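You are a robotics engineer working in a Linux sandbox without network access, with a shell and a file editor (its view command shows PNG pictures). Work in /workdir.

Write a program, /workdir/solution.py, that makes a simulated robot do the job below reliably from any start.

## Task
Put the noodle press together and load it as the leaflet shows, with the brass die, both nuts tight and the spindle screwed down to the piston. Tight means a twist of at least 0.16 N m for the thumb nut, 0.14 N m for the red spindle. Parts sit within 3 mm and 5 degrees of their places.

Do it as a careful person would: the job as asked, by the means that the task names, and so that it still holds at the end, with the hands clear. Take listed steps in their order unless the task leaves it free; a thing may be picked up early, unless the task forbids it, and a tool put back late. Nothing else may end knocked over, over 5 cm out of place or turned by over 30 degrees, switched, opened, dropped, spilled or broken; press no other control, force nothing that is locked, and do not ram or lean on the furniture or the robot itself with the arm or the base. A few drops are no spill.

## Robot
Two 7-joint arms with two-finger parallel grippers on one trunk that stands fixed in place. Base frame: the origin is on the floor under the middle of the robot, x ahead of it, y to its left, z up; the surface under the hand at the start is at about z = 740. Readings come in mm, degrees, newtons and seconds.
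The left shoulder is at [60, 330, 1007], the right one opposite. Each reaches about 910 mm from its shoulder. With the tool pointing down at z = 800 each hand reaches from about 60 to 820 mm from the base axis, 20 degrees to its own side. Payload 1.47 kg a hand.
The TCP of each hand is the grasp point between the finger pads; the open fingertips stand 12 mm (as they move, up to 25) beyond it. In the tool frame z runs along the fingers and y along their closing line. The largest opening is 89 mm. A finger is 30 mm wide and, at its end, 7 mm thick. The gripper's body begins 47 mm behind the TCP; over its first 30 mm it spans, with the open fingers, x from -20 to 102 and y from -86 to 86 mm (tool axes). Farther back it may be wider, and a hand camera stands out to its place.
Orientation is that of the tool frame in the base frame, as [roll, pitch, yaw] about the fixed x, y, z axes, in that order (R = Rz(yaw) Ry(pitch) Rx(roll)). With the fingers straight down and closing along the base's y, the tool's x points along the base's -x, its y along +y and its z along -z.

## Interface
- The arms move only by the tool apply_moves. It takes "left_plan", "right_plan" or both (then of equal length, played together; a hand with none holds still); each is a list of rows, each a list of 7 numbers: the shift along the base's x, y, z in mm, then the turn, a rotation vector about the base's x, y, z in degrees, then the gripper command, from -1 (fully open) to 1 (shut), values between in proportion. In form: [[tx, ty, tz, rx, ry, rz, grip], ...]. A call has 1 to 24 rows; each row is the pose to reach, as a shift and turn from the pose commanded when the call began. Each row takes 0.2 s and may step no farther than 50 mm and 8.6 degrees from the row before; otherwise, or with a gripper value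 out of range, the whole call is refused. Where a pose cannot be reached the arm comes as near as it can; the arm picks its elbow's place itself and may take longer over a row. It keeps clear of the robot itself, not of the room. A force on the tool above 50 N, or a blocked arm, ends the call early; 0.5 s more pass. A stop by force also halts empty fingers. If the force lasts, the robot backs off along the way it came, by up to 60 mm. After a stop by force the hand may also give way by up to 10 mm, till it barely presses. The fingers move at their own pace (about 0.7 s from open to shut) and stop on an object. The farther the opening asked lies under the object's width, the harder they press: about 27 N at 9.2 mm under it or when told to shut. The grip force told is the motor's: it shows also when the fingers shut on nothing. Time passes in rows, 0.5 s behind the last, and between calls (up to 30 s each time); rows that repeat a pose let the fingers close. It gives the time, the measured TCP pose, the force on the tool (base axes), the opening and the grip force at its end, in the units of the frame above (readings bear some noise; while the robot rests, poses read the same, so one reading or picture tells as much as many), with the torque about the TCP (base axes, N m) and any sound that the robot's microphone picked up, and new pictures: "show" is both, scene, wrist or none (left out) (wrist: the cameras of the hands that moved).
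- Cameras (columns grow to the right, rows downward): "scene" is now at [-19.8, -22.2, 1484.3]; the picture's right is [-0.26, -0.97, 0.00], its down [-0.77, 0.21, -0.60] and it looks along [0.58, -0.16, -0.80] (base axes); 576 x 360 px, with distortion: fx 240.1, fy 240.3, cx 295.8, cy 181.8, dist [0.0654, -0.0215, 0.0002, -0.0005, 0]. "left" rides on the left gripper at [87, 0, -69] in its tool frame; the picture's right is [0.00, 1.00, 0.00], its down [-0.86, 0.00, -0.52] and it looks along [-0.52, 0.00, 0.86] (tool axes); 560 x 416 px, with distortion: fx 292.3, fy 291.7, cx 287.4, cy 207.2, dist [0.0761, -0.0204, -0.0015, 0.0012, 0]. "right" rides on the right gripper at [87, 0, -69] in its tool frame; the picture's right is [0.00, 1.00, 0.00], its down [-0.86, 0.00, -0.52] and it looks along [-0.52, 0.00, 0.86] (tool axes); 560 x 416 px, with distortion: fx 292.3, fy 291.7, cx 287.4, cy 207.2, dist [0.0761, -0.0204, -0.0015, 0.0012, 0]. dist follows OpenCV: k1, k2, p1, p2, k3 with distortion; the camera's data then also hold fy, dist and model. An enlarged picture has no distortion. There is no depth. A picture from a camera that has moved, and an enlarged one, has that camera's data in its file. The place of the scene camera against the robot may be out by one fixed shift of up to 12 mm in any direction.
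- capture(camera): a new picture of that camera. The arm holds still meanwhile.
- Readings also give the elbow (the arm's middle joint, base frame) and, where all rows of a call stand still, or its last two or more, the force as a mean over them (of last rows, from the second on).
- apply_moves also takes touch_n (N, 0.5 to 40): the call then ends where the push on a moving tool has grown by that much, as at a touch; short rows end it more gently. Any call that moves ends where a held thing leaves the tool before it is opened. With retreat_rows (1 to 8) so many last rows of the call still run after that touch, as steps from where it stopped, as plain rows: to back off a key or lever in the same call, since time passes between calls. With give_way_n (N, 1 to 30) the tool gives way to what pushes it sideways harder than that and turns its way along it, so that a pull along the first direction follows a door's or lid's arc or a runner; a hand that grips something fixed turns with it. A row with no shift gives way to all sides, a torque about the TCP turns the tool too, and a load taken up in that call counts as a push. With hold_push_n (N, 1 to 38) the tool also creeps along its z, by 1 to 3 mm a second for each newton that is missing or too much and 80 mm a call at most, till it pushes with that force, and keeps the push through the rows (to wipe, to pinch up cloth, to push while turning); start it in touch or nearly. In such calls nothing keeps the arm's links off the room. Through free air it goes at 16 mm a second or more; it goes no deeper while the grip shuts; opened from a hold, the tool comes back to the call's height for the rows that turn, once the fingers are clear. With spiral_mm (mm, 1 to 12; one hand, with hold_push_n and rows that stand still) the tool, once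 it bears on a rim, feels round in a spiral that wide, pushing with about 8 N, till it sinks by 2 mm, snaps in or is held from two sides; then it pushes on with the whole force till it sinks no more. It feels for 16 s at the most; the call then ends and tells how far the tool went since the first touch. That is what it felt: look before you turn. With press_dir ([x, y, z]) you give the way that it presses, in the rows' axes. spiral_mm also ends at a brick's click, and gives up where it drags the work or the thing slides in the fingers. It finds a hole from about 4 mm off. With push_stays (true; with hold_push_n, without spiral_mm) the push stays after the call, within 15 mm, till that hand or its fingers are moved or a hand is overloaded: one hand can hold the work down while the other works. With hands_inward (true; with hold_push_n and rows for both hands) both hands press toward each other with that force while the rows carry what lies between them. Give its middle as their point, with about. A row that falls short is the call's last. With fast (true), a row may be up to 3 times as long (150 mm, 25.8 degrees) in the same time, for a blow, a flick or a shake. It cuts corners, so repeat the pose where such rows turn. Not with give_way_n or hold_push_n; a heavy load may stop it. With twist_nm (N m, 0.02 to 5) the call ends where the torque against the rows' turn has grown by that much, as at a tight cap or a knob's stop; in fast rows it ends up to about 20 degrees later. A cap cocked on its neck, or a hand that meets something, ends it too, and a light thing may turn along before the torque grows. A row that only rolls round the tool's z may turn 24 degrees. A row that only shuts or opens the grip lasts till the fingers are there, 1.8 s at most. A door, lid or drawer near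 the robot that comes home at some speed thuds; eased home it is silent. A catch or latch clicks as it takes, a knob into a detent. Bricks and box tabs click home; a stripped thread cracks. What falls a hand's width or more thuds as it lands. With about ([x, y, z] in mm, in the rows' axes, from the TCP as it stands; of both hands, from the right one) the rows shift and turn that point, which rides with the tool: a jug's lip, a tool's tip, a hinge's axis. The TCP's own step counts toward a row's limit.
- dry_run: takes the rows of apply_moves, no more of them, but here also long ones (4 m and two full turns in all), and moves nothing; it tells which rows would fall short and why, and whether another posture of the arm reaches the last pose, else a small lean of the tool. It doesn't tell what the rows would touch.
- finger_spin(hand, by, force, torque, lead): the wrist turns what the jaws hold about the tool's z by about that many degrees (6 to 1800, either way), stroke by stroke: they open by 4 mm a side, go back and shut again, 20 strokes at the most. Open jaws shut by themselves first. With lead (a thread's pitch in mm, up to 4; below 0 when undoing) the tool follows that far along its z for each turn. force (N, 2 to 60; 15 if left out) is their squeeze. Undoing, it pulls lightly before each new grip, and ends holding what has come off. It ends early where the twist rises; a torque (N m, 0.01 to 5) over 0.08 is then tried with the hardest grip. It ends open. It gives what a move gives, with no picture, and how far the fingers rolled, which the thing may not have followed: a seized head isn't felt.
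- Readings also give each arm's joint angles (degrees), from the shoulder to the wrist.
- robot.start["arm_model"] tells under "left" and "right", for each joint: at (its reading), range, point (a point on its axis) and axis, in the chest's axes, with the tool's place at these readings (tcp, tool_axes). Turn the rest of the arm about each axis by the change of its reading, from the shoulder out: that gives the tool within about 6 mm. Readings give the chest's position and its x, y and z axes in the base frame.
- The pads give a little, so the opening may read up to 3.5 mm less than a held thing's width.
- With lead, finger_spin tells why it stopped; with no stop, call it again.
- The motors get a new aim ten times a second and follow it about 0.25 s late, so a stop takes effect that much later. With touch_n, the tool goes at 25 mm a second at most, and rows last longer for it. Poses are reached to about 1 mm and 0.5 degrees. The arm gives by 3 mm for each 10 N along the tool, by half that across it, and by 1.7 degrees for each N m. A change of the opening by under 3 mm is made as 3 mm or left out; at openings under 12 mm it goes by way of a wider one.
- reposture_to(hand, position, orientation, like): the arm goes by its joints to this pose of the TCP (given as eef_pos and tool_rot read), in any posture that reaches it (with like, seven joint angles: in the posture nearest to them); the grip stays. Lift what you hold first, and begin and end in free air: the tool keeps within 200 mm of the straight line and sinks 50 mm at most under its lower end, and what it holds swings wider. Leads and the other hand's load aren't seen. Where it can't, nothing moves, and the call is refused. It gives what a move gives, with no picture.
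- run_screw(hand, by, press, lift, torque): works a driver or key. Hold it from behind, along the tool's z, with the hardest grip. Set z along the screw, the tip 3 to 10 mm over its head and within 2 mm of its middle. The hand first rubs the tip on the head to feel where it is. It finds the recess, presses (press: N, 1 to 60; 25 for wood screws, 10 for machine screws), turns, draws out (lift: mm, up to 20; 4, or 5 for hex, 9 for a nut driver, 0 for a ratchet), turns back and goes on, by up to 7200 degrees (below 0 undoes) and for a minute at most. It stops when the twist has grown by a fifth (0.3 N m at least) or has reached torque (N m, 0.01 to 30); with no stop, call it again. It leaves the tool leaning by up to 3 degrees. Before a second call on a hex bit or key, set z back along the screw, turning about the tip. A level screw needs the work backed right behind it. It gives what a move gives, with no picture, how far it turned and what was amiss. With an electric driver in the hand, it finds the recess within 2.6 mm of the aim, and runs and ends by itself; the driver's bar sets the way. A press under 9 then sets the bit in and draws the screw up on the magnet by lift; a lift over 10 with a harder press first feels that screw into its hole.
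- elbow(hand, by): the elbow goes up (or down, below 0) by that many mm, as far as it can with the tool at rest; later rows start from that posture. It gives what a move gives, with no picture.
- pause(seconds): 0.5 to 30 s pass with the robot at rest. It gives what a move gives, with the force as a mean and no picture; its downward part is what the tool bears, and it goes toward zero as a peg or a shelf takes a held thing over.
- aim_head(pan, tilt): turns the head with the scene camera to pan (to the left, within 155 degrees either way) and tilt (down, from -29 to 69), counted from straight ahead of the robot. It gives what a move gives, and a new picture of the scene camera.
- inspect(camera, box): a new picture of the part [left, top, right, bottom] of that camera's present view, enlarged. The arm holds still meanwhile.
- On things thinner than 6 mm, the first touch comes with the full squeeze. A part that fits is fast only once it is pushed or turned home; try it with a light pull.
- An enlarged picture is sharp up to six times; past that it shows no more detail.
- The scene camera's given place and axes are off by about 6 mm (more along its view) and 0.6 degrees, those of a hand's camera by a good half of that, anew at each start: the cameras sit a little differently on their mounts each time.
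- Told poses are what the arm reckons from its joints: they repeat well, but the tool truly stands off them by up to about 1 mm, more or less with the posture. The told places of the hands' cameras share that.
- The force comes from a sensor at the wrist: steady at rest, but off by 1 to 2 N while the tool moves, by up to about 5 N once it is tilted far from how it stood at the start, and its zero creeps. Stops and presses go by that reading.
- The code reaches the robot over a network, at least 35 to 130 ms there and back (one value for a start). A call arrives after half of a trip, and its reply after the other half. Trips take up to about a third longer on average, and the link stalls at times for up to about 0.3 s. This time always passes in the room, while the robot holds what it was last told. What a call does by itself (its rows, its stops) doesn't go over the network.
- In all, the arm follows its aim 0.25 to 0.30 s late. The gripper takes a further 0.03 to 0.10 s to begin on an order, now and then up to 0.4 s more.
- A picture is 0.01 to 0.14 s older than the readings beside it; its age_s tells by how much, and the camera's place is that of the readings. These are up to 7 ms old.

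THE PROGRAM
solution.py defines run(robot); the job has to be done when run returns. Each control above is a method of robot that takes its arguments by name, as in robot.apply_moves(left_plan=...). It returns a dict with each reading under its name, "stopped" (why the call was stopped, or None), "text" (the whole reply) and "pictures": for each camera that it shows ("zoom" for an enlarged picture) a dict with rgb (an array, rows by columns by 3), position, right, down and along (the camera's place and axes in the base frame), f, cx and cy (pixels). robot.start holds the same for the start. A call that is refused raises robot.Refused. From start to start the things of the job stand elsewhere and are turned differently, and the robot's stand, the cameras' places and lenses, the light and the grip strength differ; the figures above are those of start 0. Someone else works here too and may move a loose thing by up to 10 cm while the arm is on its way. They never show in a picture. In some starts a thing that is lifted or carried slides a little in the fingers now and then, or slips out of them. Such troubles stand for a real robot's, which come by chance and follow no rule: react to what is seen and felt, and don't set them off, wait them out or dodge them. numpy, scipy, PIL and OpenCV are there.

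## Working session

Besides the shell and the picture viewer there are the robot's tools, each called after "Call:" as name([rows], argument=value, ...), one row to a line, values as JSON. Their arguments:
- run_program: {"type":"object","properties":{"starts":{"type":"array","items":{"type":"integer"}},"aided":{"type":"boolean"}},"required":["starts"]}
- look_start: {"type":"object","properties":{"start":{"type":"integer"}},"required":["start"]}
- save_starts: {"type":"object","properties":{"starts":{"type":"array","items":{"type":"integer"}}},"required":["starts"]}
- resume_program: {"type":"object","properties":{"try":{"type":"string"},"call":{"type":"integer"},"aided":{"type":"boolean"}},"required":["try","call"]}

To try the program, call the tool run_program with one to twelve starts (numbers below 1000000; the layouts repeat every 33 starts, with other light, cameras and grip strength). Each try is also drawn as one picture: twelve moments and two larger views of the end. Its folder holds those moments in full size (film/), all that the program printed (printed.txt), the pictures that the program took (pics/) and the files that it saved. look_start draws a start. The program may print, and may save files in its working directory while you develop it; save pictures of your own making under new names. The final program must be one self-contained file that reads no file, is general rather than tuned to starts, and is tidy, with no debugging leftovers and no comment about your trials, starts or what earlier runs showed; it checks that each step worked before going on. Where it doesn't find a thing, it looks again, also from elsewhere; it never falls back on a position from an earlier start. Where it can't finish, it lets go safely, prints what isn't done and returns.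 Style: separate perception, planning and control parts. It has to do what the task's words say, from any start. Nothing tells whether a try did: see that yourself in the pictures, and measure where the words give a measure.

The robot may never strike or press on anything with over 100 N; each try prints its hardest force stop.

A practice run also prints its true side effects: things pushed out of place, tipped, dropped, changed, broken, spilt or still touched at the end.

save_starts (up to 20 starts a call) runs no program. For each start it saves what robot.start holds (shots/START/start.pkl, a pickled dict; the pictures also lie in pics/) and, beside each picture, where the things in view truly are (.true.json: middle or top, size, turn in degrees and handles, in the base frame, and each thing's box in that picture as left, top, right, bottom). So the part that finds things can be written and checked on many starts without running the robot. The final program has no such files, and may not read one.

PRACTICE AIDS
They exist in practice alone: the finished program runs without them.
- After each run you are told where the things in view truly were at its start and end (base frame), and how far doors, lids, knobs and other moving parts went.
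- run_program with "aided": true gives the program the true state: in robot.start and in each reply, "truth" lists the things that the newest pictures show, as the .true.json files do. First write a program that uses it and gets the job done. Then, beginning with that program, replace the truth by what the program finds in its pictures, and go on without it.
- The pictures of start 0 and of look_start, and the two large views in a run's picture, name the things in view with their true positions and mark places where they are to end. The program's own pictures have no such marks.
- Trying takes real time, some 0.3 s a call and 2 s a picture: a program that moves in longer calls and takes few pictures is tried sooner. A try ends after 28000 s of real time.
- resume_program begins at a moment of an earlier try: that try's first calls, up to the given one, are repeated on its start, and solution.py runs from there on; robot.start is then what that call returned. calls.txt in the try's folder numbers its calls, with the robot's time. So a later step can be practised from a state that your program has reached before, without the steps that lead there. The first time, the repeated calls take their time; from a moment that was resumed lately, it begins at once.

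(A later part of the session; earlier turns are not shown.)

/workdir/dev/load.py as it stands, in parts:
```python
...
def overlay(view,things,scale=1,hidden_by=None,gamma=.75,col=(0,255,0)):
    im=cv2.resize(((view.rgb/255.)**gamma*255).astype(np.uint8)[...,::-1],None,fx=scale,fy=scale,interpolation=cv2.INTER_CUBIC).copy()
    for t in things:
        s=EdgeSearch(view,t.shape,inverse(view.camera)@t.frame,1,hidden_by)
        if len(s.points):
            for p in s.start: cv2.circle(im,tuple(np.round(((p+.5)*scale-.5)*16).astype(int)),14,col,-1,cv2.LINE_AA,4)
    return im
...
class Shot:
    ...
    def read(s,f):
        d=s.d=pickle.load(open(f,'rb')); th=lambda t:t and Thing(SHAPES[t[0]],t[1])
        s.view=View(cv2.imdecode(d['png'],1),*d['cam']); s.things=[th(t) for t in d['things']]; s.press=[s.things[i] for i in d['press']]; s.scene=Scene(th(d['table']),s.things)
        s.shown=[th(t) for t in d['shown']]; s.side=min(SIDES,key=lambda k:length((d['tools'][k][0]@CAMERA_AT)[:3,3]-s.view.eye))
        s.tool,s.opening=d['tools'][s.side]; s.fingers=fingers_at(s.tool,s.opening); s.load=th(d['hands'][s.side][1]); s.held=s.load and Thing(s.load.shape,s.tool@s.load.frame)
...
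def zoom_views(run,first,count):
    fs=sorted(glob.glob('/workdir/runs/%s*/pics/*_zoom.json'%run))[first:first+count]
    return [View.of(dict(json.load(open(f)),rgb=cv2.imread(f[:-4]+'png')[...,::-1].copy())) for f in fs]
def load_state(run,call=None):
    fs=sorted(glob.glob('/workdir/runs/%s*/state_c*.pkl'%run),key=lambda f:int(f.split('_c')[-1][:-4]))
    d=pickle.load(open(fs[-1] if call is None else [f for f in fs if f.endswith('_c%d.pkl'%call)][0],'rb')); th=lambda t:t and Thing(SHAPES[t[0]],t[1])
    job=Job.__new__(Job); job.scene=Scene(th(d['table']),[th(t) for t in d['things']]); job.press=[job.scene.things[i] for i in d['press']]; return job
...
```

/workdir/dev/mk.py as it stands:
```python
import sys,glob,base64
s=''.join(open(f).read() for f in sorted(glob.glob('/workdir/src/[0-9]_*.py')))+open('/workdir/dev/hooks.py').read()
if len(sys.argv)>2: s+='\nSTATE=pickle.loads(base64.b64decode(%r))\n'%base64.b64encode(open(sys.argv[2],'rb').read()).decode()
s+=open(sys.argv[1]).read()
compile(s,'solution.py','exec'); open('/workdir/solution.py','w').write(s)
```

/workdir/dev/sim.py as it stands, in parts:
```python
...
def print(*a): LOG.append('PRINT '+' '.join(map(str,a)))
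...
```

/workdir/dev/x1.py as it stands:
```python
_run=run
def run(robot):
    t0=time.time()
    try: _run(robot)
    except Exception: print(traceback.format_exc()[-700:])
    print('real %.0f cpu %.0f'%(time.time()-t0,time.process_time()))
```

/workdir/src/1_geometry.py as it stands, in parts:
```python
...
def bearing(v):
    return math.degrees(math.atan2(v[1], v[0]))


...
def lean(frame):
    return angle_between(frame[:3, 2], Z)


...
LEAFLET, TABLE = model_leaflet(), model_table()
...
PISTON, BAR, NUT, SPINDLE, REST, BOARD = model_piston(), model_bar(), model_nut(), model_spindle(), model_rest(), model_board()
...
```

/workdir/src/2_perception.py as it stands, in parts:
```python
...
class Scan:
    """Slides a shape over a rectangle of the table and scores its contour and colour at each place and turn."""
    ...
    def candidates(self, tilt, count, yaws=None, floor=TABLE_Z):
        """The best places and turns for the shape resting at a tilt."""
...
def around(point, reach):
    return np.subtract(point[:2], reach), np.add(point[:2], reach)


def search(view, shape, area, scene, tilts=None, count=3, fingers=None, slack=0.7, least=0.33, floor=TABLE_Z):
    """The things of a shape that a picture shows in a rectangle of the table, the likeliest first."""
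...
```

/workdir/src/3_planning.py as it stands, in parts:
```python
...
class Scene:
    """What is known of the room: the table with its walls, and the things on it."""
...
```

```bash
cd /workdir && export OMP_NUM_THREADS=1 && cat > dev/g12.py <<'E'
exec(open('/workdir/dev/load.py').read())
out=collections.defaultdict(list)
for f in sorted(glob.glob('/workdir/runs/%s_*/v*_look.pkl'%sys.argv[1])):
    s=Shot.__new__(Shot); s.read(f)
    if s.shown and s.shown[0].shape is BAR and s.shown[0].lies_on_table:
        t=s.shown[0]; sc=Scene(s.scene.table,[x for x in s.things if x.shape is not BAR])
        F=search(s.view,BAR,around(t.centre,22),sc,BAR.tilts,1,s.fingers)
        out[f[14:26]].append(' '.join('%d:%.2f'%(round(lean(x.frame)),x.trust+x.rank) for x in F[:2]))
for k,v in out.items(): print(k,' | '.join(v))
E
python3 dev/g12.py 034 & python3 dev/g12.py 027 > /tmp/s1.txt; wait; cat /tmp/s1.txt
```

```text
034_start14/ 0:2.40
034_start34/ 0:2.53 90:1.47
034_start38/ 0:2.73 90:1.57 | 0:2.52 90:1.41
034_start42/ 0:2.30
034_start43/ 0:2.48 90:1.37 | 0:2.40
034_start45/ 0:2.34
034_start46/ 0:2.22 | 0:2.03 | 0:2.28 | 0:2.05 | 0:2.35 | 0:2.01 | 0:2.37 | 0:2.01 | 0:2.33 | 0:2.18 | 0:2.34 | 0:2.18
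034_start5/v 0:2.74 90:1.59 | 0:2.42
034_start51/ 0:2.56 90:1.50
034_start52/ 0:2.33 90:1.64
034_start9/v 0:2.25 90:1.41
027_start0/v 0:2.36 | 0:2.13 | 0:2.37 | 0:2.12 90:1.18 | 0:2.55 90:1.37
027_start11/ 0:2.55 90:1.39
027_start14/ 0:2.42
027_start17/ 0:2.46 90:1.38
027_start19/ 0:2.51
027_start2/v 0:2.34
027_start34/ 0:2.55 90:1.47
027_start36/ 0:2.21 90:1.32
027_start39/ 0:2.34
027_start4/v 0:2.26
027_start40/ 0:2.48
027_start41/ 0:2.29
```

```bash
cd /workdir && python3 dev/mk.py dev/x1.py && cp solution.py dev/sol_037.py
```

```text
(no output)
```

Call:
run_program(starts=[9,46,48,45,7,16,18,13,33,35,37,44], aided=true)

```text
start 9: the program ran to its end; ended at 1554 s after 818 calls; force stops 1, the hardest at 91 N; side effects: none; picture: runs/037_start9/film.png
truly, at the start (base frame, mm): noodle press stand middle [680.0, 150.0, 847.0], turned 91.0 degrees; noodle dish middle [504.0, 202.0, 759.0], turned 75.0 degrees; wooden cradle middle [667.0, 371.0, 748.0], turned 145.0 degrees; brass die middle [472.0, 389.0, 750.0], turned 27.0 degrees; steel barrel middle [697.0, -315.0, 775.0], turned 154.0 degrees; rice dough middle [509.0, 10.0, 766.0], turned 79.0 degrees; piston middle [574.0, -317.0, 757.0], turned 134.0 degrees; cross bar middle [640.0, -146.0, 749.0], turned -94.0 degrees; thumb nut middle [886.0, -66.0, 748.0], turned -154.0 degrees; thumb nut middle [862.0, 95.0, 748.0], turned 2.0 degrees; red spindle middle [713.0, -22.0, 756.0], turned 74.0 degrees; dough board middle [557.0, -206.0, 742.0], turned -87.0 degrees; spindle rest middle [736.0, -181.0, 755.0], turned -87.0 degrees
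truly, at the end (base frame, mm): noodle press stand middle [676.0, 141.0, 847.0], turned 86.0 degrees; noodle dish middle [677.0, 141.0, 783.0], turned 1.0 degrees; wooden cradle middle [676.0, 141.0, 824.0], turned 86.0 degrees; brass die middle [677.0, 141.0, 834.0], turned -32.0 degrees; steel barrel middle [676.0, 141.0, 872.0], turned -96.0 degrees; rice dough middle [676.0, 143.0, 863.0], turned 130.0 degrees; piston middle [676.0, 141.0, 907.0], turned -131.0 degrees; cross bar middle [676.0, 141.0, 936.0], turned -95.0 degrees; thumb nut middle [682.0, 221.0, 950.0], turned -101.0 degrees; thumb nut middle [670.0, 61.0, 950.0], turned -67.0 degrees; red spindle middle [676.0, 141.0, 957.0], turned 177.0 degrees
setback: the left arm stopped: stopped in row 2 (left hand): the force on the tool passed its limit at 91 N (the readings are from after the stop); the commanded pose is now the measured one
the thumb nut is tight at 0.32 N m
the thumb nut is tight at 0.33 N m
setback: the spindle lies differently than seen before
the spindle is tight at 0.36 N m
the press is put together and loaded
real 3533 cpu 181

start 46: the program ran to its end; ended at 1265 s after 672 calls; force stops 0; side effects: none; picture: runs/037_start46/film.png
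truly, at the start (base frame, mm): noodle press stand middle [438.0, -93.0, 847.0], turned -174.0 degrees; noodle dish middle [393.0, 152.0, 759.0], turned -166.0 degrees; wooden cradle middle [560.0, 273.0, 748.0], turned -88.0 degrees; brass die middle [547.0, 84.0, 750.0], turned 106.0 degrees; steel barrel middle [610.0, -290.0, 775.0], turned 140.0 degrees; rice dough middle [553.0, -419.0, 769.0], turned -173.0 degrees; piston middle [624.0, -77.0, 757.0], turned 21.0 degrees; cross bar middle [546.0, -532.0, 749.0], turned -179.0 degrees; thumb nut middle [688.0, -312.0, 748.0], turned -121.0 degrees; thumb nut middle [472.0, -196.0, 748.0], turned 117.0 degrees; red spindle middle [359.0, -295.0, 756.0], turned -154.0 degrees; slotted steel die middle [343.0, 286.0, 750.0], turned -82.0 degrees; noodle press leaflet middle [799.0, 75.0, 873.0], turned -70.0 degrees; dough board middle [509.0, -438.0, 742.0], turned -90.0 degrees
truly, at the end (base frame, mm): noodle press stand middle [438.0, -93.0, 847.0], turned -174.0 degrees; noodle dish middle [438.0, -93.0, 783.0], turned -148.0 degrees; wooden cradle middle [437.0, -94.0, 824.0], turned 6.0 degrees; brass die middle [437.0, -94.0, 834.0], turned 97.0 degrees; steel barrel middle [438.0, -94.0, 872.0], turned -179.0 degrees; rice dough middle [439.0, -95.0, 863.0], turned -130.0 degrees; piston middle [437.0, -94.0, 907.0], turned 21.0 degrees; cross bar middle [438.0, -93.0, 936.0], turned -174.0 degrees; thumb nut middle [358.0, -102.0, 950.0], turned -76.0 degrees; thumb nut middle [517.0, -84.0, 950.0], turned -164.0 degrees; red spindle middle [438.0, -93.0, 957.0], turned -129.0 degrees
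the thumb nut is tight at 0.34 N m
the thumb nut is tight at 0.32 N m
the spindle is tight at 0.50 N m
the press is put together and loaded
real 2959 cpu 139

start 48: the program ran to its end; ended at 1199 s after 641 calls; force stops 0; side effects: none; picture: runs/037_start48/film.png
truly, at the start (base frame, mm): noodle press stand middle [468.0, -105.0, 847.0], turned 19.0 degrees; noodle dish middle [421.0, 99.0, 759.0], turned -83.0 degrees; wooden cradle middle [630.0, 119.0, 748.0], turned -79.0 degrees; brass die middle [439.0, 209.0, 750.0], turned -97.0 degrees; steel barrel middle [445.0, -448.0, 775.0], turned -23.0 degrees; piston middle [330.0, -286.0, 757.0], turned 118.0 degrees; cross bar middle [635.0, -365.0, 749.0], turned -143.0 degrees; thumb nut middle [632.0, -120.0, 748.0], turned 74.0 degrees; thumb nut middle [621.0, -211.0, 748.0], turned -5.0 degrees; red spindle middle [512.0, -349.0, 756.0], turned 44.0 degrees; spindle rest middle [518.0, -481.0, 755.0], turned -102.0 degrees; dough board middle [339.0, -458.0, 742.0], turned -102.0 degrees; noodle press leaflet middle [802.0, -38.0, 873.0], turned -105.0 degrees; slotted steel die middle [491.0, 277.0, 750.0], turned -102.0 degrees
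truly, at the end (base frame, mm): noodle press stand middle [468.0, -105.0, 847.0], turned 19.0 degrees; noodle dish middle [468.0, -105.0, 783.0], turned -96.0 degrees; wooden cradle middle [469.0, -105.0, 824.0], turned 19.0 degrees; brass die middle [469.0, -106.0, 834.0], turned -112.0 degrees; steel barrel middle [469.0, -105.0, 872.0], turned 46.0 degrees; piston middle [470.0, -105.0, 907.0], turned 143.0 degrees; cross bar middle [469.0, -105.0, 936.0], turned -161.0 degrees; thumb nut middle [543.0, -79.0, 950.0], turned 83.0 degrees; thumb nut middle [392.0, -131.0, 950.0], turned -4.0 degrees; red spindle middle [469.0, -105.0, 957.0], turned -21.0 degrees
setback: the fingers didn't close on the brass die
setback: the brass die lies differently than seen before
the thumb nut is tight at 0.29 N m
the thumb nut is tight at 0.32 N m
setback: the spindle isn't where it was seen
the spindle is tight at 0.34 N m
the press is put together and loaded
real 2886 cpu 132

start 45: the program ran to its end; ended at 1343 s after 800 calls; force stops 0; side effects: none; picture: runs/037_start45/film.png
truly, at the start (base frame, mm): noodle press stand middle [679.0, 29.0, 847.0], turned -9.0 degrees; noodle dish middle [511.0, 214.0, 759.0], turned -16.0 degrees; wooden cradle middle [704.0, 352.0, 748.0], turned 93.0 degrees; brass die middle [758.0, 148.0, 750.0], turned 128.0 degrees; steel barrel middle [507.0, -33.0, 775.0], turned -171.0 degrees; rice dough middle [595.0, -389.0, 766.0], turned -150.0 degrees; piston middle [741.0, -270.0, 757.0], turned -180.0 degrees; cross bar middle [807.0, -173.0, 749.0], turned 8.0 degrees; thumb nut middle [613.0, -169.0, 748.0], turned 43.0 degrees; thumb nut middle [472.0, -264.0, 748.0], turned -132.0 degrees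; red spindle middle [557.0, -142.0, 756.0], turned -65.0 degrees; slotted steel die middle [596.0, 363.0, 750.0], turned -97.0 degrees; dough board middle [513.0, -383.0, 742.0], turned -97.0 degrees
truly, at the end (base frame, mm): noodle press stand middle [679.0, 29.0, 847.0], turned -9.0 degrees; noodle dish middle [680.0, 28.0, 783.0], turned 6.0 degrees; wooden cradle middle [679.0, 29.0, 824.0], turned -9.0 degrees; brass die middle [680.0, 30.0, 834.0], turned 89.0 degrees; steel barrel middle [679.0, 30.0, 872.0], turned 135.0 degrees; piston middle [678.0, 29.0, 907.0], turned -178.0 degrees; cross bar middle [679.0, 29.0, 936.0], turned -9.0 degrees; thumb nut middle [600.0, 41.0, 950.0], turned 69.0 degrees; thumb nut middle [759.0, 17.0, 950.0], turned -109.0 degrees; red spindle middle [679.0, 29.0, 957.0], turned -69.0 degrees
the thumb nut is tight at 0.29 N m
the thumb nut is tight at 0.28 N m
the spindle is tight at 0.28 N m
the press is put together and loaded
real 3388 cpu 120

start 7: the program ran to its end; ended at 1128 s after 615 calls; force stops 0; side effects: none; picture: runs/037_start7/film.png
truly, at the start (base frame, mm): noodle press stand middle [534.0, 280.0, 847.0], turned -69.0 degrees; noodle dish middle [351.0, 393.0, 759.0], turned -7.0 degrees; wooden cradle middle [513.0, 578.0, 748.0], turned 137.0 degrees; brass die middle [322.0, 515.0, 750.0], turned -59.0 degrees; steel barrel middle [662.0, 309.0, 775.0], turned 25.0 degrees; rice dough middle [629.0, -154.0, 766.0], turned 108.0 degrees; piston middle [375.0, 242.0, 757.0], turned -52.0 degrees; cross bar middle [557.0, 98.0, 749.0], turned 24.0 degrees; thumb nut middle [441.0, 29.0, 748.0], turned 14.0 degrees; thumb nut middle [721.0, 139.0, 748.0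], turned -67.0 degrees; red spindle middle [701.0, -132.0, 756.0], turned 92.0 degrees; slotted steel die middle [333.0, 618.0, 750.0], turned -75.0 degrees; dough board middle [526.0, -106.0, 742.0], turned -75.0 degrees
truly, at the end (base frame, mm): noodle press stand middle [533.0, 280.0, 847.0], turned -69.0 degrees; noodle dish middle [534.0, 281.0, 783.0], turned -24.0 degrees; wooden cradle middle [533.0, 280.0, 824.0], turned 112.0 degrees; brass die middle [533.0, 280.0, 834.0], turned -112.0 degrees; steel barrel middle [533.0, 279.0, 872.0], turned 2.0 degrees; piston middle [534.0, 280.0, 907.0], turned -46.0 degrees; cross bar middle [534.0, 280.0, 936.0], turned -69.0 degrees; thumb nut middle [562.0, 206.0, 950.0], turned 56.0 degrees; thumb nut middle [504.0, 355.0, 950.0], turned -63.0 degrees; red spindle middle [534.0, 280.0, 958.0], turned -94.0 degrees
setback: the fingers met something on their way to the barrel
setback: the barrel lies differently than seen before
the thumb nut is tight at 0.32 N m
the thumb nut is tight at 0.31 N m
the spindle is tight at 0.28 N m
the press is put together and loaded
real 2585 cpu 117

start 16: the program ran to its end; ended at 1193 s after 657 calls; force stops 0; side effects: none; picture: runs/037_start16/film.png
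truly, at the start (base frame, mm): noodle press stand middle [534.0, 25.0, 847.0], turned -87.0 degrees; noodle dish middle [390.0, 79.0, 759.0], turned -179.0 degrees; wooden cradle middle [573.0, 310.0, 748.0], turned -58.0 degrees; brass die middle [414.0, 261.0, 750.0], turned -161.0 degrees; steel barrel middle [304.0, -274.0, 775.0], turned -42.0 degrees; rice dough middle [729.0, -327.0, 766.0], turned -129.0 degrees; piston middle [490.0, -390.0, 757.0], turned 149.0 degrees; cross bar middle [412.0, -147.0, 749.0], turned -93.0 degrees; thumb nut middle [492.0, -220.0, 748.0], turned 87.0 degrees; thumb nut middle [364.0, -36.0, 748.0], turned 20.0 degrees; red spindle middle [355.0, -424.0, 756.0], turned 99.0 degrees; dough board middle [401.0, -321.0, 742.0], turned -92.0 degrees; spindle rest middle [582.0, -314.0, 755.0], turned -92.0 degrees
truly, at the end (base frame, mm): noodle press stand middle [534.0, 25.0, 847.0], turned -87.0 degrees; noodle dish middle [535.0, 25.0, 783.0], turned 145.0 degrees; wooden cradle middle [534.0, 25.0, 824.0], turned -87.0 degrees; brass die middle [535.0, 26.0, 834.0], turned 173.0 degrees; steel barrel middle [535.0, 25.0, 872.0], turned -9.0 degrees; rice dough middle [537.0, 24.0, 863.0], turned -87.0 degrees; piston middle [536.0, 26.0, 907.0], turned -162.0 degrees; cross bar middle [535.0, 25.0, 936.0], turned -87.0 degrees; thumb nut middle [539.0, -55.0, 950.0], turned 106.0 degrees; thumb nut middle [530.0, 105.0, 950.0], turned 44.0 degrees; red spindle middle [535.0, 25.0, 957.0], turned -104.0 degrees
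the thumb nut is tight at 0.31 N m
the thumb nut is tight at 0.28 N m
the spindle is tight at 0.53 N m
the press is put together and loaded
real 2930 cpu 123

start 18: the program ran to its end; ended at 1120 s after 615 calls; force stops 0; side effects: none; picture: runs/037_start18/film.png
truly, at the start (base frame, mm): noodle press stand middle [574.0, -74.0, 847.0], turned 82.0 degrees; noodle dish middle [518.0, 123.0, 759.0], turned -80.0 degrees; wooden cradle middle [721.0, 149.0, 748.0], turned 101.0 degrees; brass die middle [528.0, 244.0, 750.0], turned -127.0 degrees; steel barrel middle [517.0, -285.0, 775.0], turned 44.0 degrees; rice dough middle [683.0, -163.0, 766.0], turned 78.0 degrees; piston middle [708.0, -288.0, 757.0], turned -178.0 degrees; cross bar middle [582.0, -380.0, 749.0], turned 87.0 degrees; thumb nut middle [698.0, -55.0, 748.0], turned 131.0 degrees; thumb nut middle [426.0, -219.0, 748.0], turned -66.0 degrees; red spindle middle [546.0, -550.0, 756.0], turned -62.0 degrees; steamer lid middle [616.0, 629.0, 766.0], turned -96.0 degrees; slotted steel die middle [554.0, 326.0, 750.0], turned -96.0 degrees; dough board middle [481.0, -420.0, 742.0], turned -96.0 degrees; pandan rice cake middle [565.0, 792.0, 753.0], turned -96.0 degrees
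truly, at the end (base frame, mm): noodle press stand middle [574.0, -74.0, 847.0], turned 82.0 degrees; noodle dish middle [575.0, -75.0, 783.0], turned -126.0 degrees; wooden cradle middle [574.0, -74.0, 824.0], turned 83.0 degrees; brass die middle [575.0, -74.0, 834.0], turned -174.0 degrees; steel barrel middle [574.0, -74.0, 872.0], turned 82.0 degrees; piston middle [574.0, -73.0, 907.0], turned -151.0 degrees; cross bar middle [574.0, -74.0, 936.0], turned -98.0 degrees; thumb nut middle [585.0, 5.0, 950.0], turned 95.0 degrees; thumb nut middle [563.0, -154.0, 950.0], turned -36.0 degrees; red spindle middle [574.0, -74.0, 957.0], turned -122.0 degrees
the thumb nut is tight at 0.28 N m
the thumb nut is tight at 0.36 N m
the spindle is tight at 0.50 N m
the press is put together and loaded
real 2698 cpu 115

start 13: the program ran to its end; ended at 1456 s after 835 calls; force stops 0; side effects: none; picture: runs/037_start13/film.png
truly, at the start (base frame, mm): noodle press stand middle [438.0, -93.0, 847.0], turned -174.0 degrees; noodle dish middle [393.0, 152.0, 759.0], turned -166.0 degrees; wooden cradle middle [560.0, 273.0, 748.0], turned -88.0 degrees; brass die middle [547.0, 84.0, 750.0], turned 106.0 degrees; steel barrel middle [610.0, -290.0, 775.0], turned 140.0 degrees; rice dough middle [553.0, -419.0, 769.0], turned -173.0 degrees; piston middle [624.0, -77.0, 757.0], turned 21.0 degrees; cross bar middle [546.0, -532.0, 749.0], turned -179.0 degrees; thumb nut middle [688.0, -312.0, 748.0], turned -121.0 degrees; thumb nut middle [472.0, -196.0, 748.0], turned 117.0 degrees; red spindle middle [359.0, -295.0, 756.0], turned -154.0 degrees; dough board middle [509.0, -438.0, 742.0], turned -90.0 degrees; slotted steel die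 middle [343.0, 286.0, 750.0], turned -82.0 degrees; spindle rest middle [624.0, -418.0, 755.0], turned -82.0 degrees
truly, at the end (base frame, mm): noodle press stand middle [438.0, -93.0, 847.0], turned -173.0 degrees; noodle dish middle [438.0, -92.0, 783.0], turned -125.0 degrees; wooden cradle middle [438.0, -93.0, 824.0], turned 7.0 degrees; brass die middle [438.0, -93.0, 834.0], turned 98.0 degrees; steel barrel middle [438.0, -93.0, 872.0], turned -179.0 degrees; piston middle [439.0, -92.0, 907.0], turned 21.0 degrees; cross bar middle [437.0, -93.0, 936.0], turned -173.0 degrees; thumb nut middle [358.0, -102.0, 950.0], turned -75.0 degrees; thumb nut middle [517.0, -84.0, 950.0], turned -164.0 degrees; red spindle middle [437.0, -93.0, 957.0], turned -128.0 degrees
setback: the dish doesn't sit in its place
setback: the cradle has caught on one side
setback: the cross bar slid in the fingers and is taken anew
setback: the cross bar lies differently than seen before
the thumb nut is tight at 0.31 N m
the thumb nut is tight at 0.31 N m
the spindle is tight at 0.49 N m
the press is put together and loaded
real 3482 cpu 158

start 33: the program ran to its end; ended at 1185 s after 650 calls; force stops 0; side effects: none; picture: runs/037_start33/film.png
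truly, at the start (base frame, mm): noodle press stand middle [527.0, -68.0, 847.0], turned -38.0 degrees; noodle dish middle [409.0, 132.0, 759.0], turned -108.0 degrees; wooden cradle middle [597.0, 169.0, 748.0], turned 113.0 degrees; brass die middle [427.0, 242.0, 750.0], turned -3.0 degrees; steel barrel middle [350.0, 17.0, 775.0], turned -12.0 degrees; rice dough middle [606.0, -266.0, 766.0], turned 71.0 degrees; piston middle [326.0, -217.0, 757.0], turned -176.0 degrees; cross bar middle [430.0, -273.0, 749.0], turned -83.0 degrees; thumb nut middle [457.0, -500.0, 748.0], turned -42.0 degrees; thumb nut middle [326.0, -96.0, 748.0], turned -90.0 degrees; red spindle middle [295.0, -317.0, 756.0], turned 177.0 degrees; slotted steel die middle [451.0, 316.0, 750.0], turned -100.0 degrees; dough board middle [324.0, -423.0, 742.0], turned -100.0 degrees; noodle press leaflet middle [814.0, 61.0, 873.0], turned -94.0 degrees; spindle rest middle [504.0, -440.0, 755.0], turned -100.0 degrees
truly, at the end (base frame, mm): noodle press stand middle [527.0, -69.0, 847.0], turned -38.0 degrees; noodle dish middle [526.0, -69.0, 783.0], turned -92.0 degrees; wooden cradle middle [526.0, -69.0, 824.0], turned 142.0 degrees; brass die middle [527.0, -69.0, 834.0], turned -49.0 degrees; steel barrel middle [527.0, -69.0, 872.0], turned -44.0 degrees; rice dough middle [526.0, -68.0, 863.0], turned 99.0 degrees; piston middle [528.0, -69.0, 907.0], turned -149.0 degrees; cross bar middle [527.0, -68.0, 936.0], turned 143.0 degrees; thumb nut middle [590.0, -117.0, 950.0], turned 52.0 degrees; thumb nut middle [463.0, -20.0, 950.0], turned -63.0 degrees; red spindle middle [527.0, -68.0, 957.0], turned -138.0 degrees
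setback: the cradle slipped in the left hand
the thumb nut is tight at 0.30 N m
the thumb nut is tight at 0.31 N m
the spindle is tight at 0.56 N m
the press is put together and loaded
real 2813 cpu 115

start 35: the program ran to its end; ended at 1192 s after 628 calls; force stops 0; side effects: none; picture: runs/037_start35/film.png
truly, at the start (base frame, mm): noodle press stand middle [438.0, 118.0, 847.0], turned -88.0 degrees; noodle dish middle [374.0, 312.0, 759.0], turned 36.0 degrees; wooden cradle middle [554.0, 432.0, 748.0], turned 163.0 degrees; brass die middle [339.0, 453.0, 750.0], turned 48.0 degrees; steel barrel middle [610.0, -70.0, 775.0], turned 127.0 degrees; rice dough middle [372.0, -166.0, 769.0], turned -141.0 degrees; piston middle [565.0, 114.0, 757.0], turned 43.0 degrees; cross bar middle [496.0, -150.0, 749.0], turned -85.0 degrees; thumb nut middle [331.0, 42.0, 748.0], turned 12.0 degrees; thumb nut middle [759.0, -64.0, 748.0], turned 71.0 degrees; red spindle middle [650.0, -250.0, 756.0], turned 62.0 degrees; spindle rest middle [601.0, -165.0, 755.0], turned -86.0 degrees; dough board middle [387.0, -114.0, 742.0], turned -74.0 degrees
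truly, at the end (base frame, mm): noodle press stand middle [438.0, 118.0, 847.0], turned -88.0 degrees; noodle dish middle [438.0, 117.0, 783.0], turned 16.0 degrees; wooden cradle middle [438.0, 118.0, 824.0], turned 92.0 degrees; brass die middle [438.0, 117.0, 834.0], turned -25.0 degrees; steel barrel middle [439.0, 117.0, 872.0], turned 152.0 degrees; piston middle [438.0, 117.0, 907.0], turned 42.0 degrees; cross bar middle [438.0, 118.0, 936.0], turned -88.0 degrees; thumb nut middle [436.0, 198.0, 950.0], turned 48.0 degrees; thumb nut middle [440.0, 38.0, 950.0], turned 93.0 degrees; red spindle middle [438.0, 118.0, 957.0], turned -93.0 degrees
setback: the dough slipped in the left hand
setback: the piston slipped in the left hand
the thumb nut is tight at 0.28 N m
the thumb nut is tight at 0.33 N m
the spindle is tight at 0.31 N m
the press is put together and loaded
real 2707 cpu 119

start 37: the program ran to its end; ended at 51 s after 19 calls; force stops 0; side effects: none; picture: runs/037_start37/film.png
truly, at the start (base frame, mm): noodle press stand middle [504.0, -104.0, 847.0], turned -101.0 degrees; noodle dish middle [340.0, -124.0, 759.0], turned 76.0 degrees; wooden cradle middle [600.0, 140.0, 748.0], turned -73.0 degrees; brass die middle [442.0, 169.0, 750.0], turned 133.0 degrees; steel barrel middle [368.0, -225.0, 775.0], turned 57.0 degrees; rice dough middle [347.0, -467.0, 769.0], turned 50.0 degrees; piston middle [626.0, -462.0, 757.0], turned -141.0 degrees; cross bar middle [600.0, -291.0, 749.0], turned 167.0 degrees; thumb nut middle [616.0, -190.0, 748.0], turned 168.0 degrees; thumb nut middle [598.0, -370.0, 748.0], turned 59.0 degrees; red spindle middle [371.0, -331.0, 756.0], turned -42.0 degrees; slotted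 steel die middle [486.0, 312.0, 750.0], turned -102.0 degrees; dough board middle [397.0, -448.0, 742.0], turned -79.0 degrees; spindle rest middle [517.0, -445.0, 755.0], turned -102.0 degrees; noodle press leaflet middle [793.0, -80.0, 873.0], turned -102.0 degrees
truly, at the end (base frame, mm): noodle press stand middle [504.0, -104.0, 847.0], turned -101.0 degrees; noodle dish middle [340.0, -124.0, 759.0], turned 76.0 degrees; wooden cradle middle [600.0, 140.0, 748.0], turned -73.0 degrees; brass die middle [442.0, 169.0, 750.0], turned 133.0 degrees; steel barrel middle [368.0, -225.0, 775.0], turned 57.0 degrees; rice dough middle [347.0, -467.0, 769.0], turned 50.0 degrees; piston middle [626.0, -462.0, 757.0], turned -141.0 degrees; cross bar middle [600.0, -291.0, 749.0], turned 167.0 degrees; thumb nut middle [616.0, -190.0, 748.0], turned 168.0 degrees; thumb nut middle [598.0, -370.0, 748.0], turned 59.0 degrees; red spindle middle [371.0, -331.0, 756.0], turned -42.0 degrees
stopped: attempt to get argmin of an empty sequence
not done: dish, cradle, brass die, barrel, dough, piston, cross bar, thumb nut, thumb nut, spindle
real 73 cpu 8

start 44: the program ran to its end; ended at 1352 s after 780 calls; force stops 0; side effects: none; picture: runs/037_start44/film.png
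truly, at the start (base frame, mm): noodle press stand middle [599.0, 22.0, 847.0], turned -7.0 degrees; noodle dish middle [452.0, 204.0, 759.0], turned -3.0 degrees; wooden cradle middle [544.0, 334.0, 748.0], turned 154.0 degrees; brass die middle [621.0, 177.0, 750.0], turned -157.0 degrees; steel barrel middle [435.0, -387.0, 775.0], turned 83.0 degrees; rice dough middle [504.0, -182.0, 766.0], turned 163.0 degrees; piston middle [356.0, -266.0, 757.0], turned -72.0 degrees; cross bar middle [800.0, -225.0, 749.0], turned -63.0 degrees; thumb nut middle [588.0, -164.0, 748.0], turned 80.0 degrees; thumb nut middle [421.0, -126.0, 748.0], turned 110.0 degrees; red spindle middle [667.0, -173.0, 756.0], turned -40.0 degrees; dough board middle [421.0, -283.0, 742.0], turned -98.0 degrees; spindle rest middle [601.0, -293.0, 755.0], turned -98.0 degrees
truly, at the end (base frame, mm): noodle press stand middle [599.0, 22.0, 847.0], turned -7.0 degrees; noodle dish middle [599.0, 24.0, 783.0], turned 31.0 degrees; wooden cradle middle [599.0, 22.0, 824.0], turned 172.0 degrees; brass die middle [600.0, 21.0, 834.0], turned 176.0 degrees; steel barrel middle [599.0, 22.0, 872.0], turned 128.0 degrees; rice dough middle [598.0, 23.0, 863.0], turned -115.0 degrees; piston middle [600.0, 21.0, 907.0], turned -55.0 degrees; cross bar middle [599.0, 22.0, 936.0], turned -8.0 degrees; thumb nut middle [678.0, 12.0, 950.0], turned -74.0 degrees; thumb nut middle [520.0, 32.0, 950.0], turned 136.0 degrees; red spindle middle [599.0, 22.0, 957.0], turned 7.0 degrees
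setback: the thumb nut slipped in the left hand
the thumb nut is tight at 0.31 N m
the thumb nut is tight at 0.28 N m
the spindle is tight at 0.43 N m
the press is put together and loaded
real 3278 cpu 134
```

```bash
cd /workdir; grep -v " err " runs/037_start9/log.txt | grep -B12 -A10 "STOP" | cut -c1-220; echo; grep -v " err " runs/037_start37/log.txt | cut -c1-200 | head -30
```

```text
[349 689s] lower left 1.89
[350 690s]    ease 2.10 [-0.2 -0.7  1.8] [ 0.01  0.1  -0.  ]
[351 692s]    ease -1.90 [-2.9 -0.8  0.2] [0.   0.14 0.01]
[353 692s] load [-0.31 -0.   -0.14] [0.04 0.42 0.  ] 0.87 depth 10.00
[353 692s] inserted -1.81
[355 696s]    first turn 40 982.10 [-0.29 -1.05  0.1 ] 0.02
[357 699s]    first turn 40 981.70 [-0.88  0.33  3.2 ] 0.02
[359 702s]    first turn 40 981.50 [2.93 0.48 2.7 ] 0.06
[361 704s]    first turn 40 981.40 [1.79 3.33 4.2 ] 0.06
[363 706s]    pull 981.40 [3.08 2.03 0.29]
[364 708s]    pull 981.40 [ 3.29  1.93 -2.2 ]
[365 709s]    pull 981.40 [ 3.69  1.93 -3.7 ]
[368 714s] STOP apply_moves stopped in row 2 (left hand): the force on the tool passed its limit at 91 N (the readings are from after the stop); the commanded pose is now the measured one
[368 714s]    J l [677. 210. 967.  -4.   5. 131.] q [ -11.   44.   39.   60.  -22.   88. -119.] nat [  10.   39.   -0.   60.    3.   86. -131.] elbow [ 296.  344. 1188.] [ 283.  292. 1201.]
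[368 714s] PRINT setback: the left arm stopped: stopped in row 2 (left hand): the force on the tool passed its limit at 91 N (the readings are from after the stop); the commanded pose is now the measured one
[368 714s] == step 7
[369 716s]    J l [ 684.  213. 1037.   -3.    6.  130.] q [   4.   56.   30.   20.  -22.  111. -125.] nat [   9.   52.   -0.   27.    3.  107. -130.] elbow [ 327.  286. 1131.] [ 320.  288. 1146.]
[369 716s] strokes left (0, 0, 0) 180 6.80 travel 6.60
[372 724s] press [-1.47 -0.47 -1.1 ] -0.02 0.48
[373 724s] on thread [ 0.11 -0.54  1.11] 0.83
[378 733s] closed thumb nut 30.10 27.3 push [-0.3  0.4  0.3]
[381 741s]    stroke 180 z 978.70 [ 3.4 -1.4  1.4] twist 0.00
[389 758s]    stroke 180 z 977.30 [-3.7  2.9  3.1] twist 0.02
--
[479 945s] press [ 0.39 -0.24  0.85] 0.26 0.51
[480 945s] placed thumb nut [-0.09  0.11 -0.35] 0.22 0.82
[480 945s] == step 8
[480 945s] plans thumb nut [('Carry', (5.8), 'left', (0, -10, 0))]
[482 951s] look thumb nut (([ 0.31,  0.77, -0.01]), 0.8, 2.2, 0.62, 0.0)
[487 959s] closed thumb nut 29.00 28.1 push [-0.1  0.3  0.3]
[489 961s] load [ 0.01 -0.89  0.13] [-0.15 -0.47 -0.03] 0.90 depth 10.00
[491 967s] load [-0.11  0.19  0.09] [0.02 0.31 0.  ] 0.85 depth 10.00
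[492 967s] press [-0.87 -0.79  0.58] -0.11 0.51
[496 975s] lower left 0.59
[497 975s] load [ 0.28  0.13 -2.37] [-0.03 -0.34 -0.01] 0.86 depth 12.00
[497 975s] inserted 2.96
[498 982s] STOP apply_moves stopped in row 2 (left hand): it sank and bears again, or is held from two sides; the commanded pose is now the measured one
[498 982s]    spiral -3.50
[500 983s] load [ 0.29 -0.4   1.28] [-0.07  0.03 -0.01] 0.86 depth 11.00
[501 984s] lower left -1.64
[502 984s] load [-0.24 -0.03  0.2 ] [ 0.02 -0.2   0.  ] 0.86 depth 11.00
[502 984s] inserted -1.89
[504 988s]    first turn 37 981.00 [3.54 0.12 3.  ] 0.00
[506 991s]    first turn 37 980.80 [0.22 0.23 4.3 ] 0.03
[508 994s]    first turn 37 980.70 [ 5.84 -2.03  3.2 ] 0.05
[510 996s]    pull 980.70 [-1.36  1.26 -3.4 ]
[513 1001s] strokes left (0, -22, 0) 120 7.90 travel 6.59

[7 18s] == step 0
[17 39s] calibrated left [ 2.25 -1.56 -1.86] [ 0.05  0.1  -0.42] 0.53 [ 504.92 -103.27  740.  ] 78.88
[17 39s] == step 0
[19 51s] PRINT stopped: attempt to get argmin of an empty sequence
[19 51s] Traceback (most recent call last):
  File "solution.py", line 2689, in run
    job.survey()
    ~~~~~~~~~~^^
  File "solution.py", line 2143, in survey
    if not any(self.persist(self.calibrate_hand, side) for _ in range(3)):
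           ~~~^^^^^^^^^^^^^^^^^^^^^^^^^^^^^^^^^^^^^^^^^^^^^^^^^^^^^^^^^^^
  File "solution.py", line 2143, in <genexpr>
    if not any(self.persist(self.calibrate_hand, side) for _ in range(3)):
               ~~~~~~~~~~~~^^^^^^^^^^^^^^^^^^^^^^^^^^^
  File "solution.py", line 2666, in persist
    result = action(*arguments)
  File "solution.py", line 2184, in calibrate_hand
    tools = varied(*viewpoints(self.scene, hand.side, self.stand.centre - 25 * Z, (290, 370, 470, 590)), 4)
  File "solution.py", line 1553, in varied
    chosen = [costs.argmin()]
              ~~~~~~~~~~~~^^
ValueError: attempt to get argmin of an empty sequence

[19 51s] PRINT not done: dish, cradle, brass die, barrel, dough, piston, cross bar, thumb nut, thumb nut, spindle
[19 51s] == step 0
[19 51s] == step 0
[19 51s] PRINT real 73 cpu 8
```

```bash
cd /workdir && export OMP_NUM_THREADS=1; sed -n '364,370p' runs/037_start9/calls.txt | cut -c1-700; cat > /tmp/t.py <<'E'
exec(open('/workdir/dev/load.py').read())
job=load_state('037_start37',17); sc=job.scene
print([(t.shape.name,t.frame[:3,3],bearing(t.frame[:3,0])) for t in sc.things+[sc.table]])
L=pickle.load(open('/workdir/dev/layouts.pkl','rb')); print(L[4][0][:3,3],bearing(L[4][0][:3,0]))
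v=zoom_views('037_start37',0,1)[0]
c=Scan(v, TABLE, (450, -480), (920, 240)).candidates(0, 3, np.arange(-27, 27.1, 1.5)); print([(t.frame[:3,3],bearing(t.frame[:3,0]),t.score) for t in c])
cv2.imwrite('/tmp/a.png',overlay(v,sc.things+[sc.table],2))
E
python3 /tmp/t.py
```

```text
364 707.6 s apply_moves
365 708.7 s apply_moves
366 709.8 s apply_moves
367 711.9 s apply_moves
368 713.7 s apply_moves
369 715.5 s apply_moves
370 721.5 s apply_moves
[('leaflet', array([714.35, -52.57, 741.48]), -12.04563263783428), ('stand', array([ 504.92, -103.27,  740.  ]), 78.87595772799287), ('table', array([741.49, 214.09, 734.43]), -11.788919890795015)]
[ 609.86 -281.57  743.2 ] -11.955418767675067
[(array([740., 230., 740.]), -12.0, 1.183577537536621), (array([ 630., -280.,  740.]), -13.499999999999998, 1.1420177221298218), (array([ 450., -480.,  740.]), 19.5, 0.0)]
```

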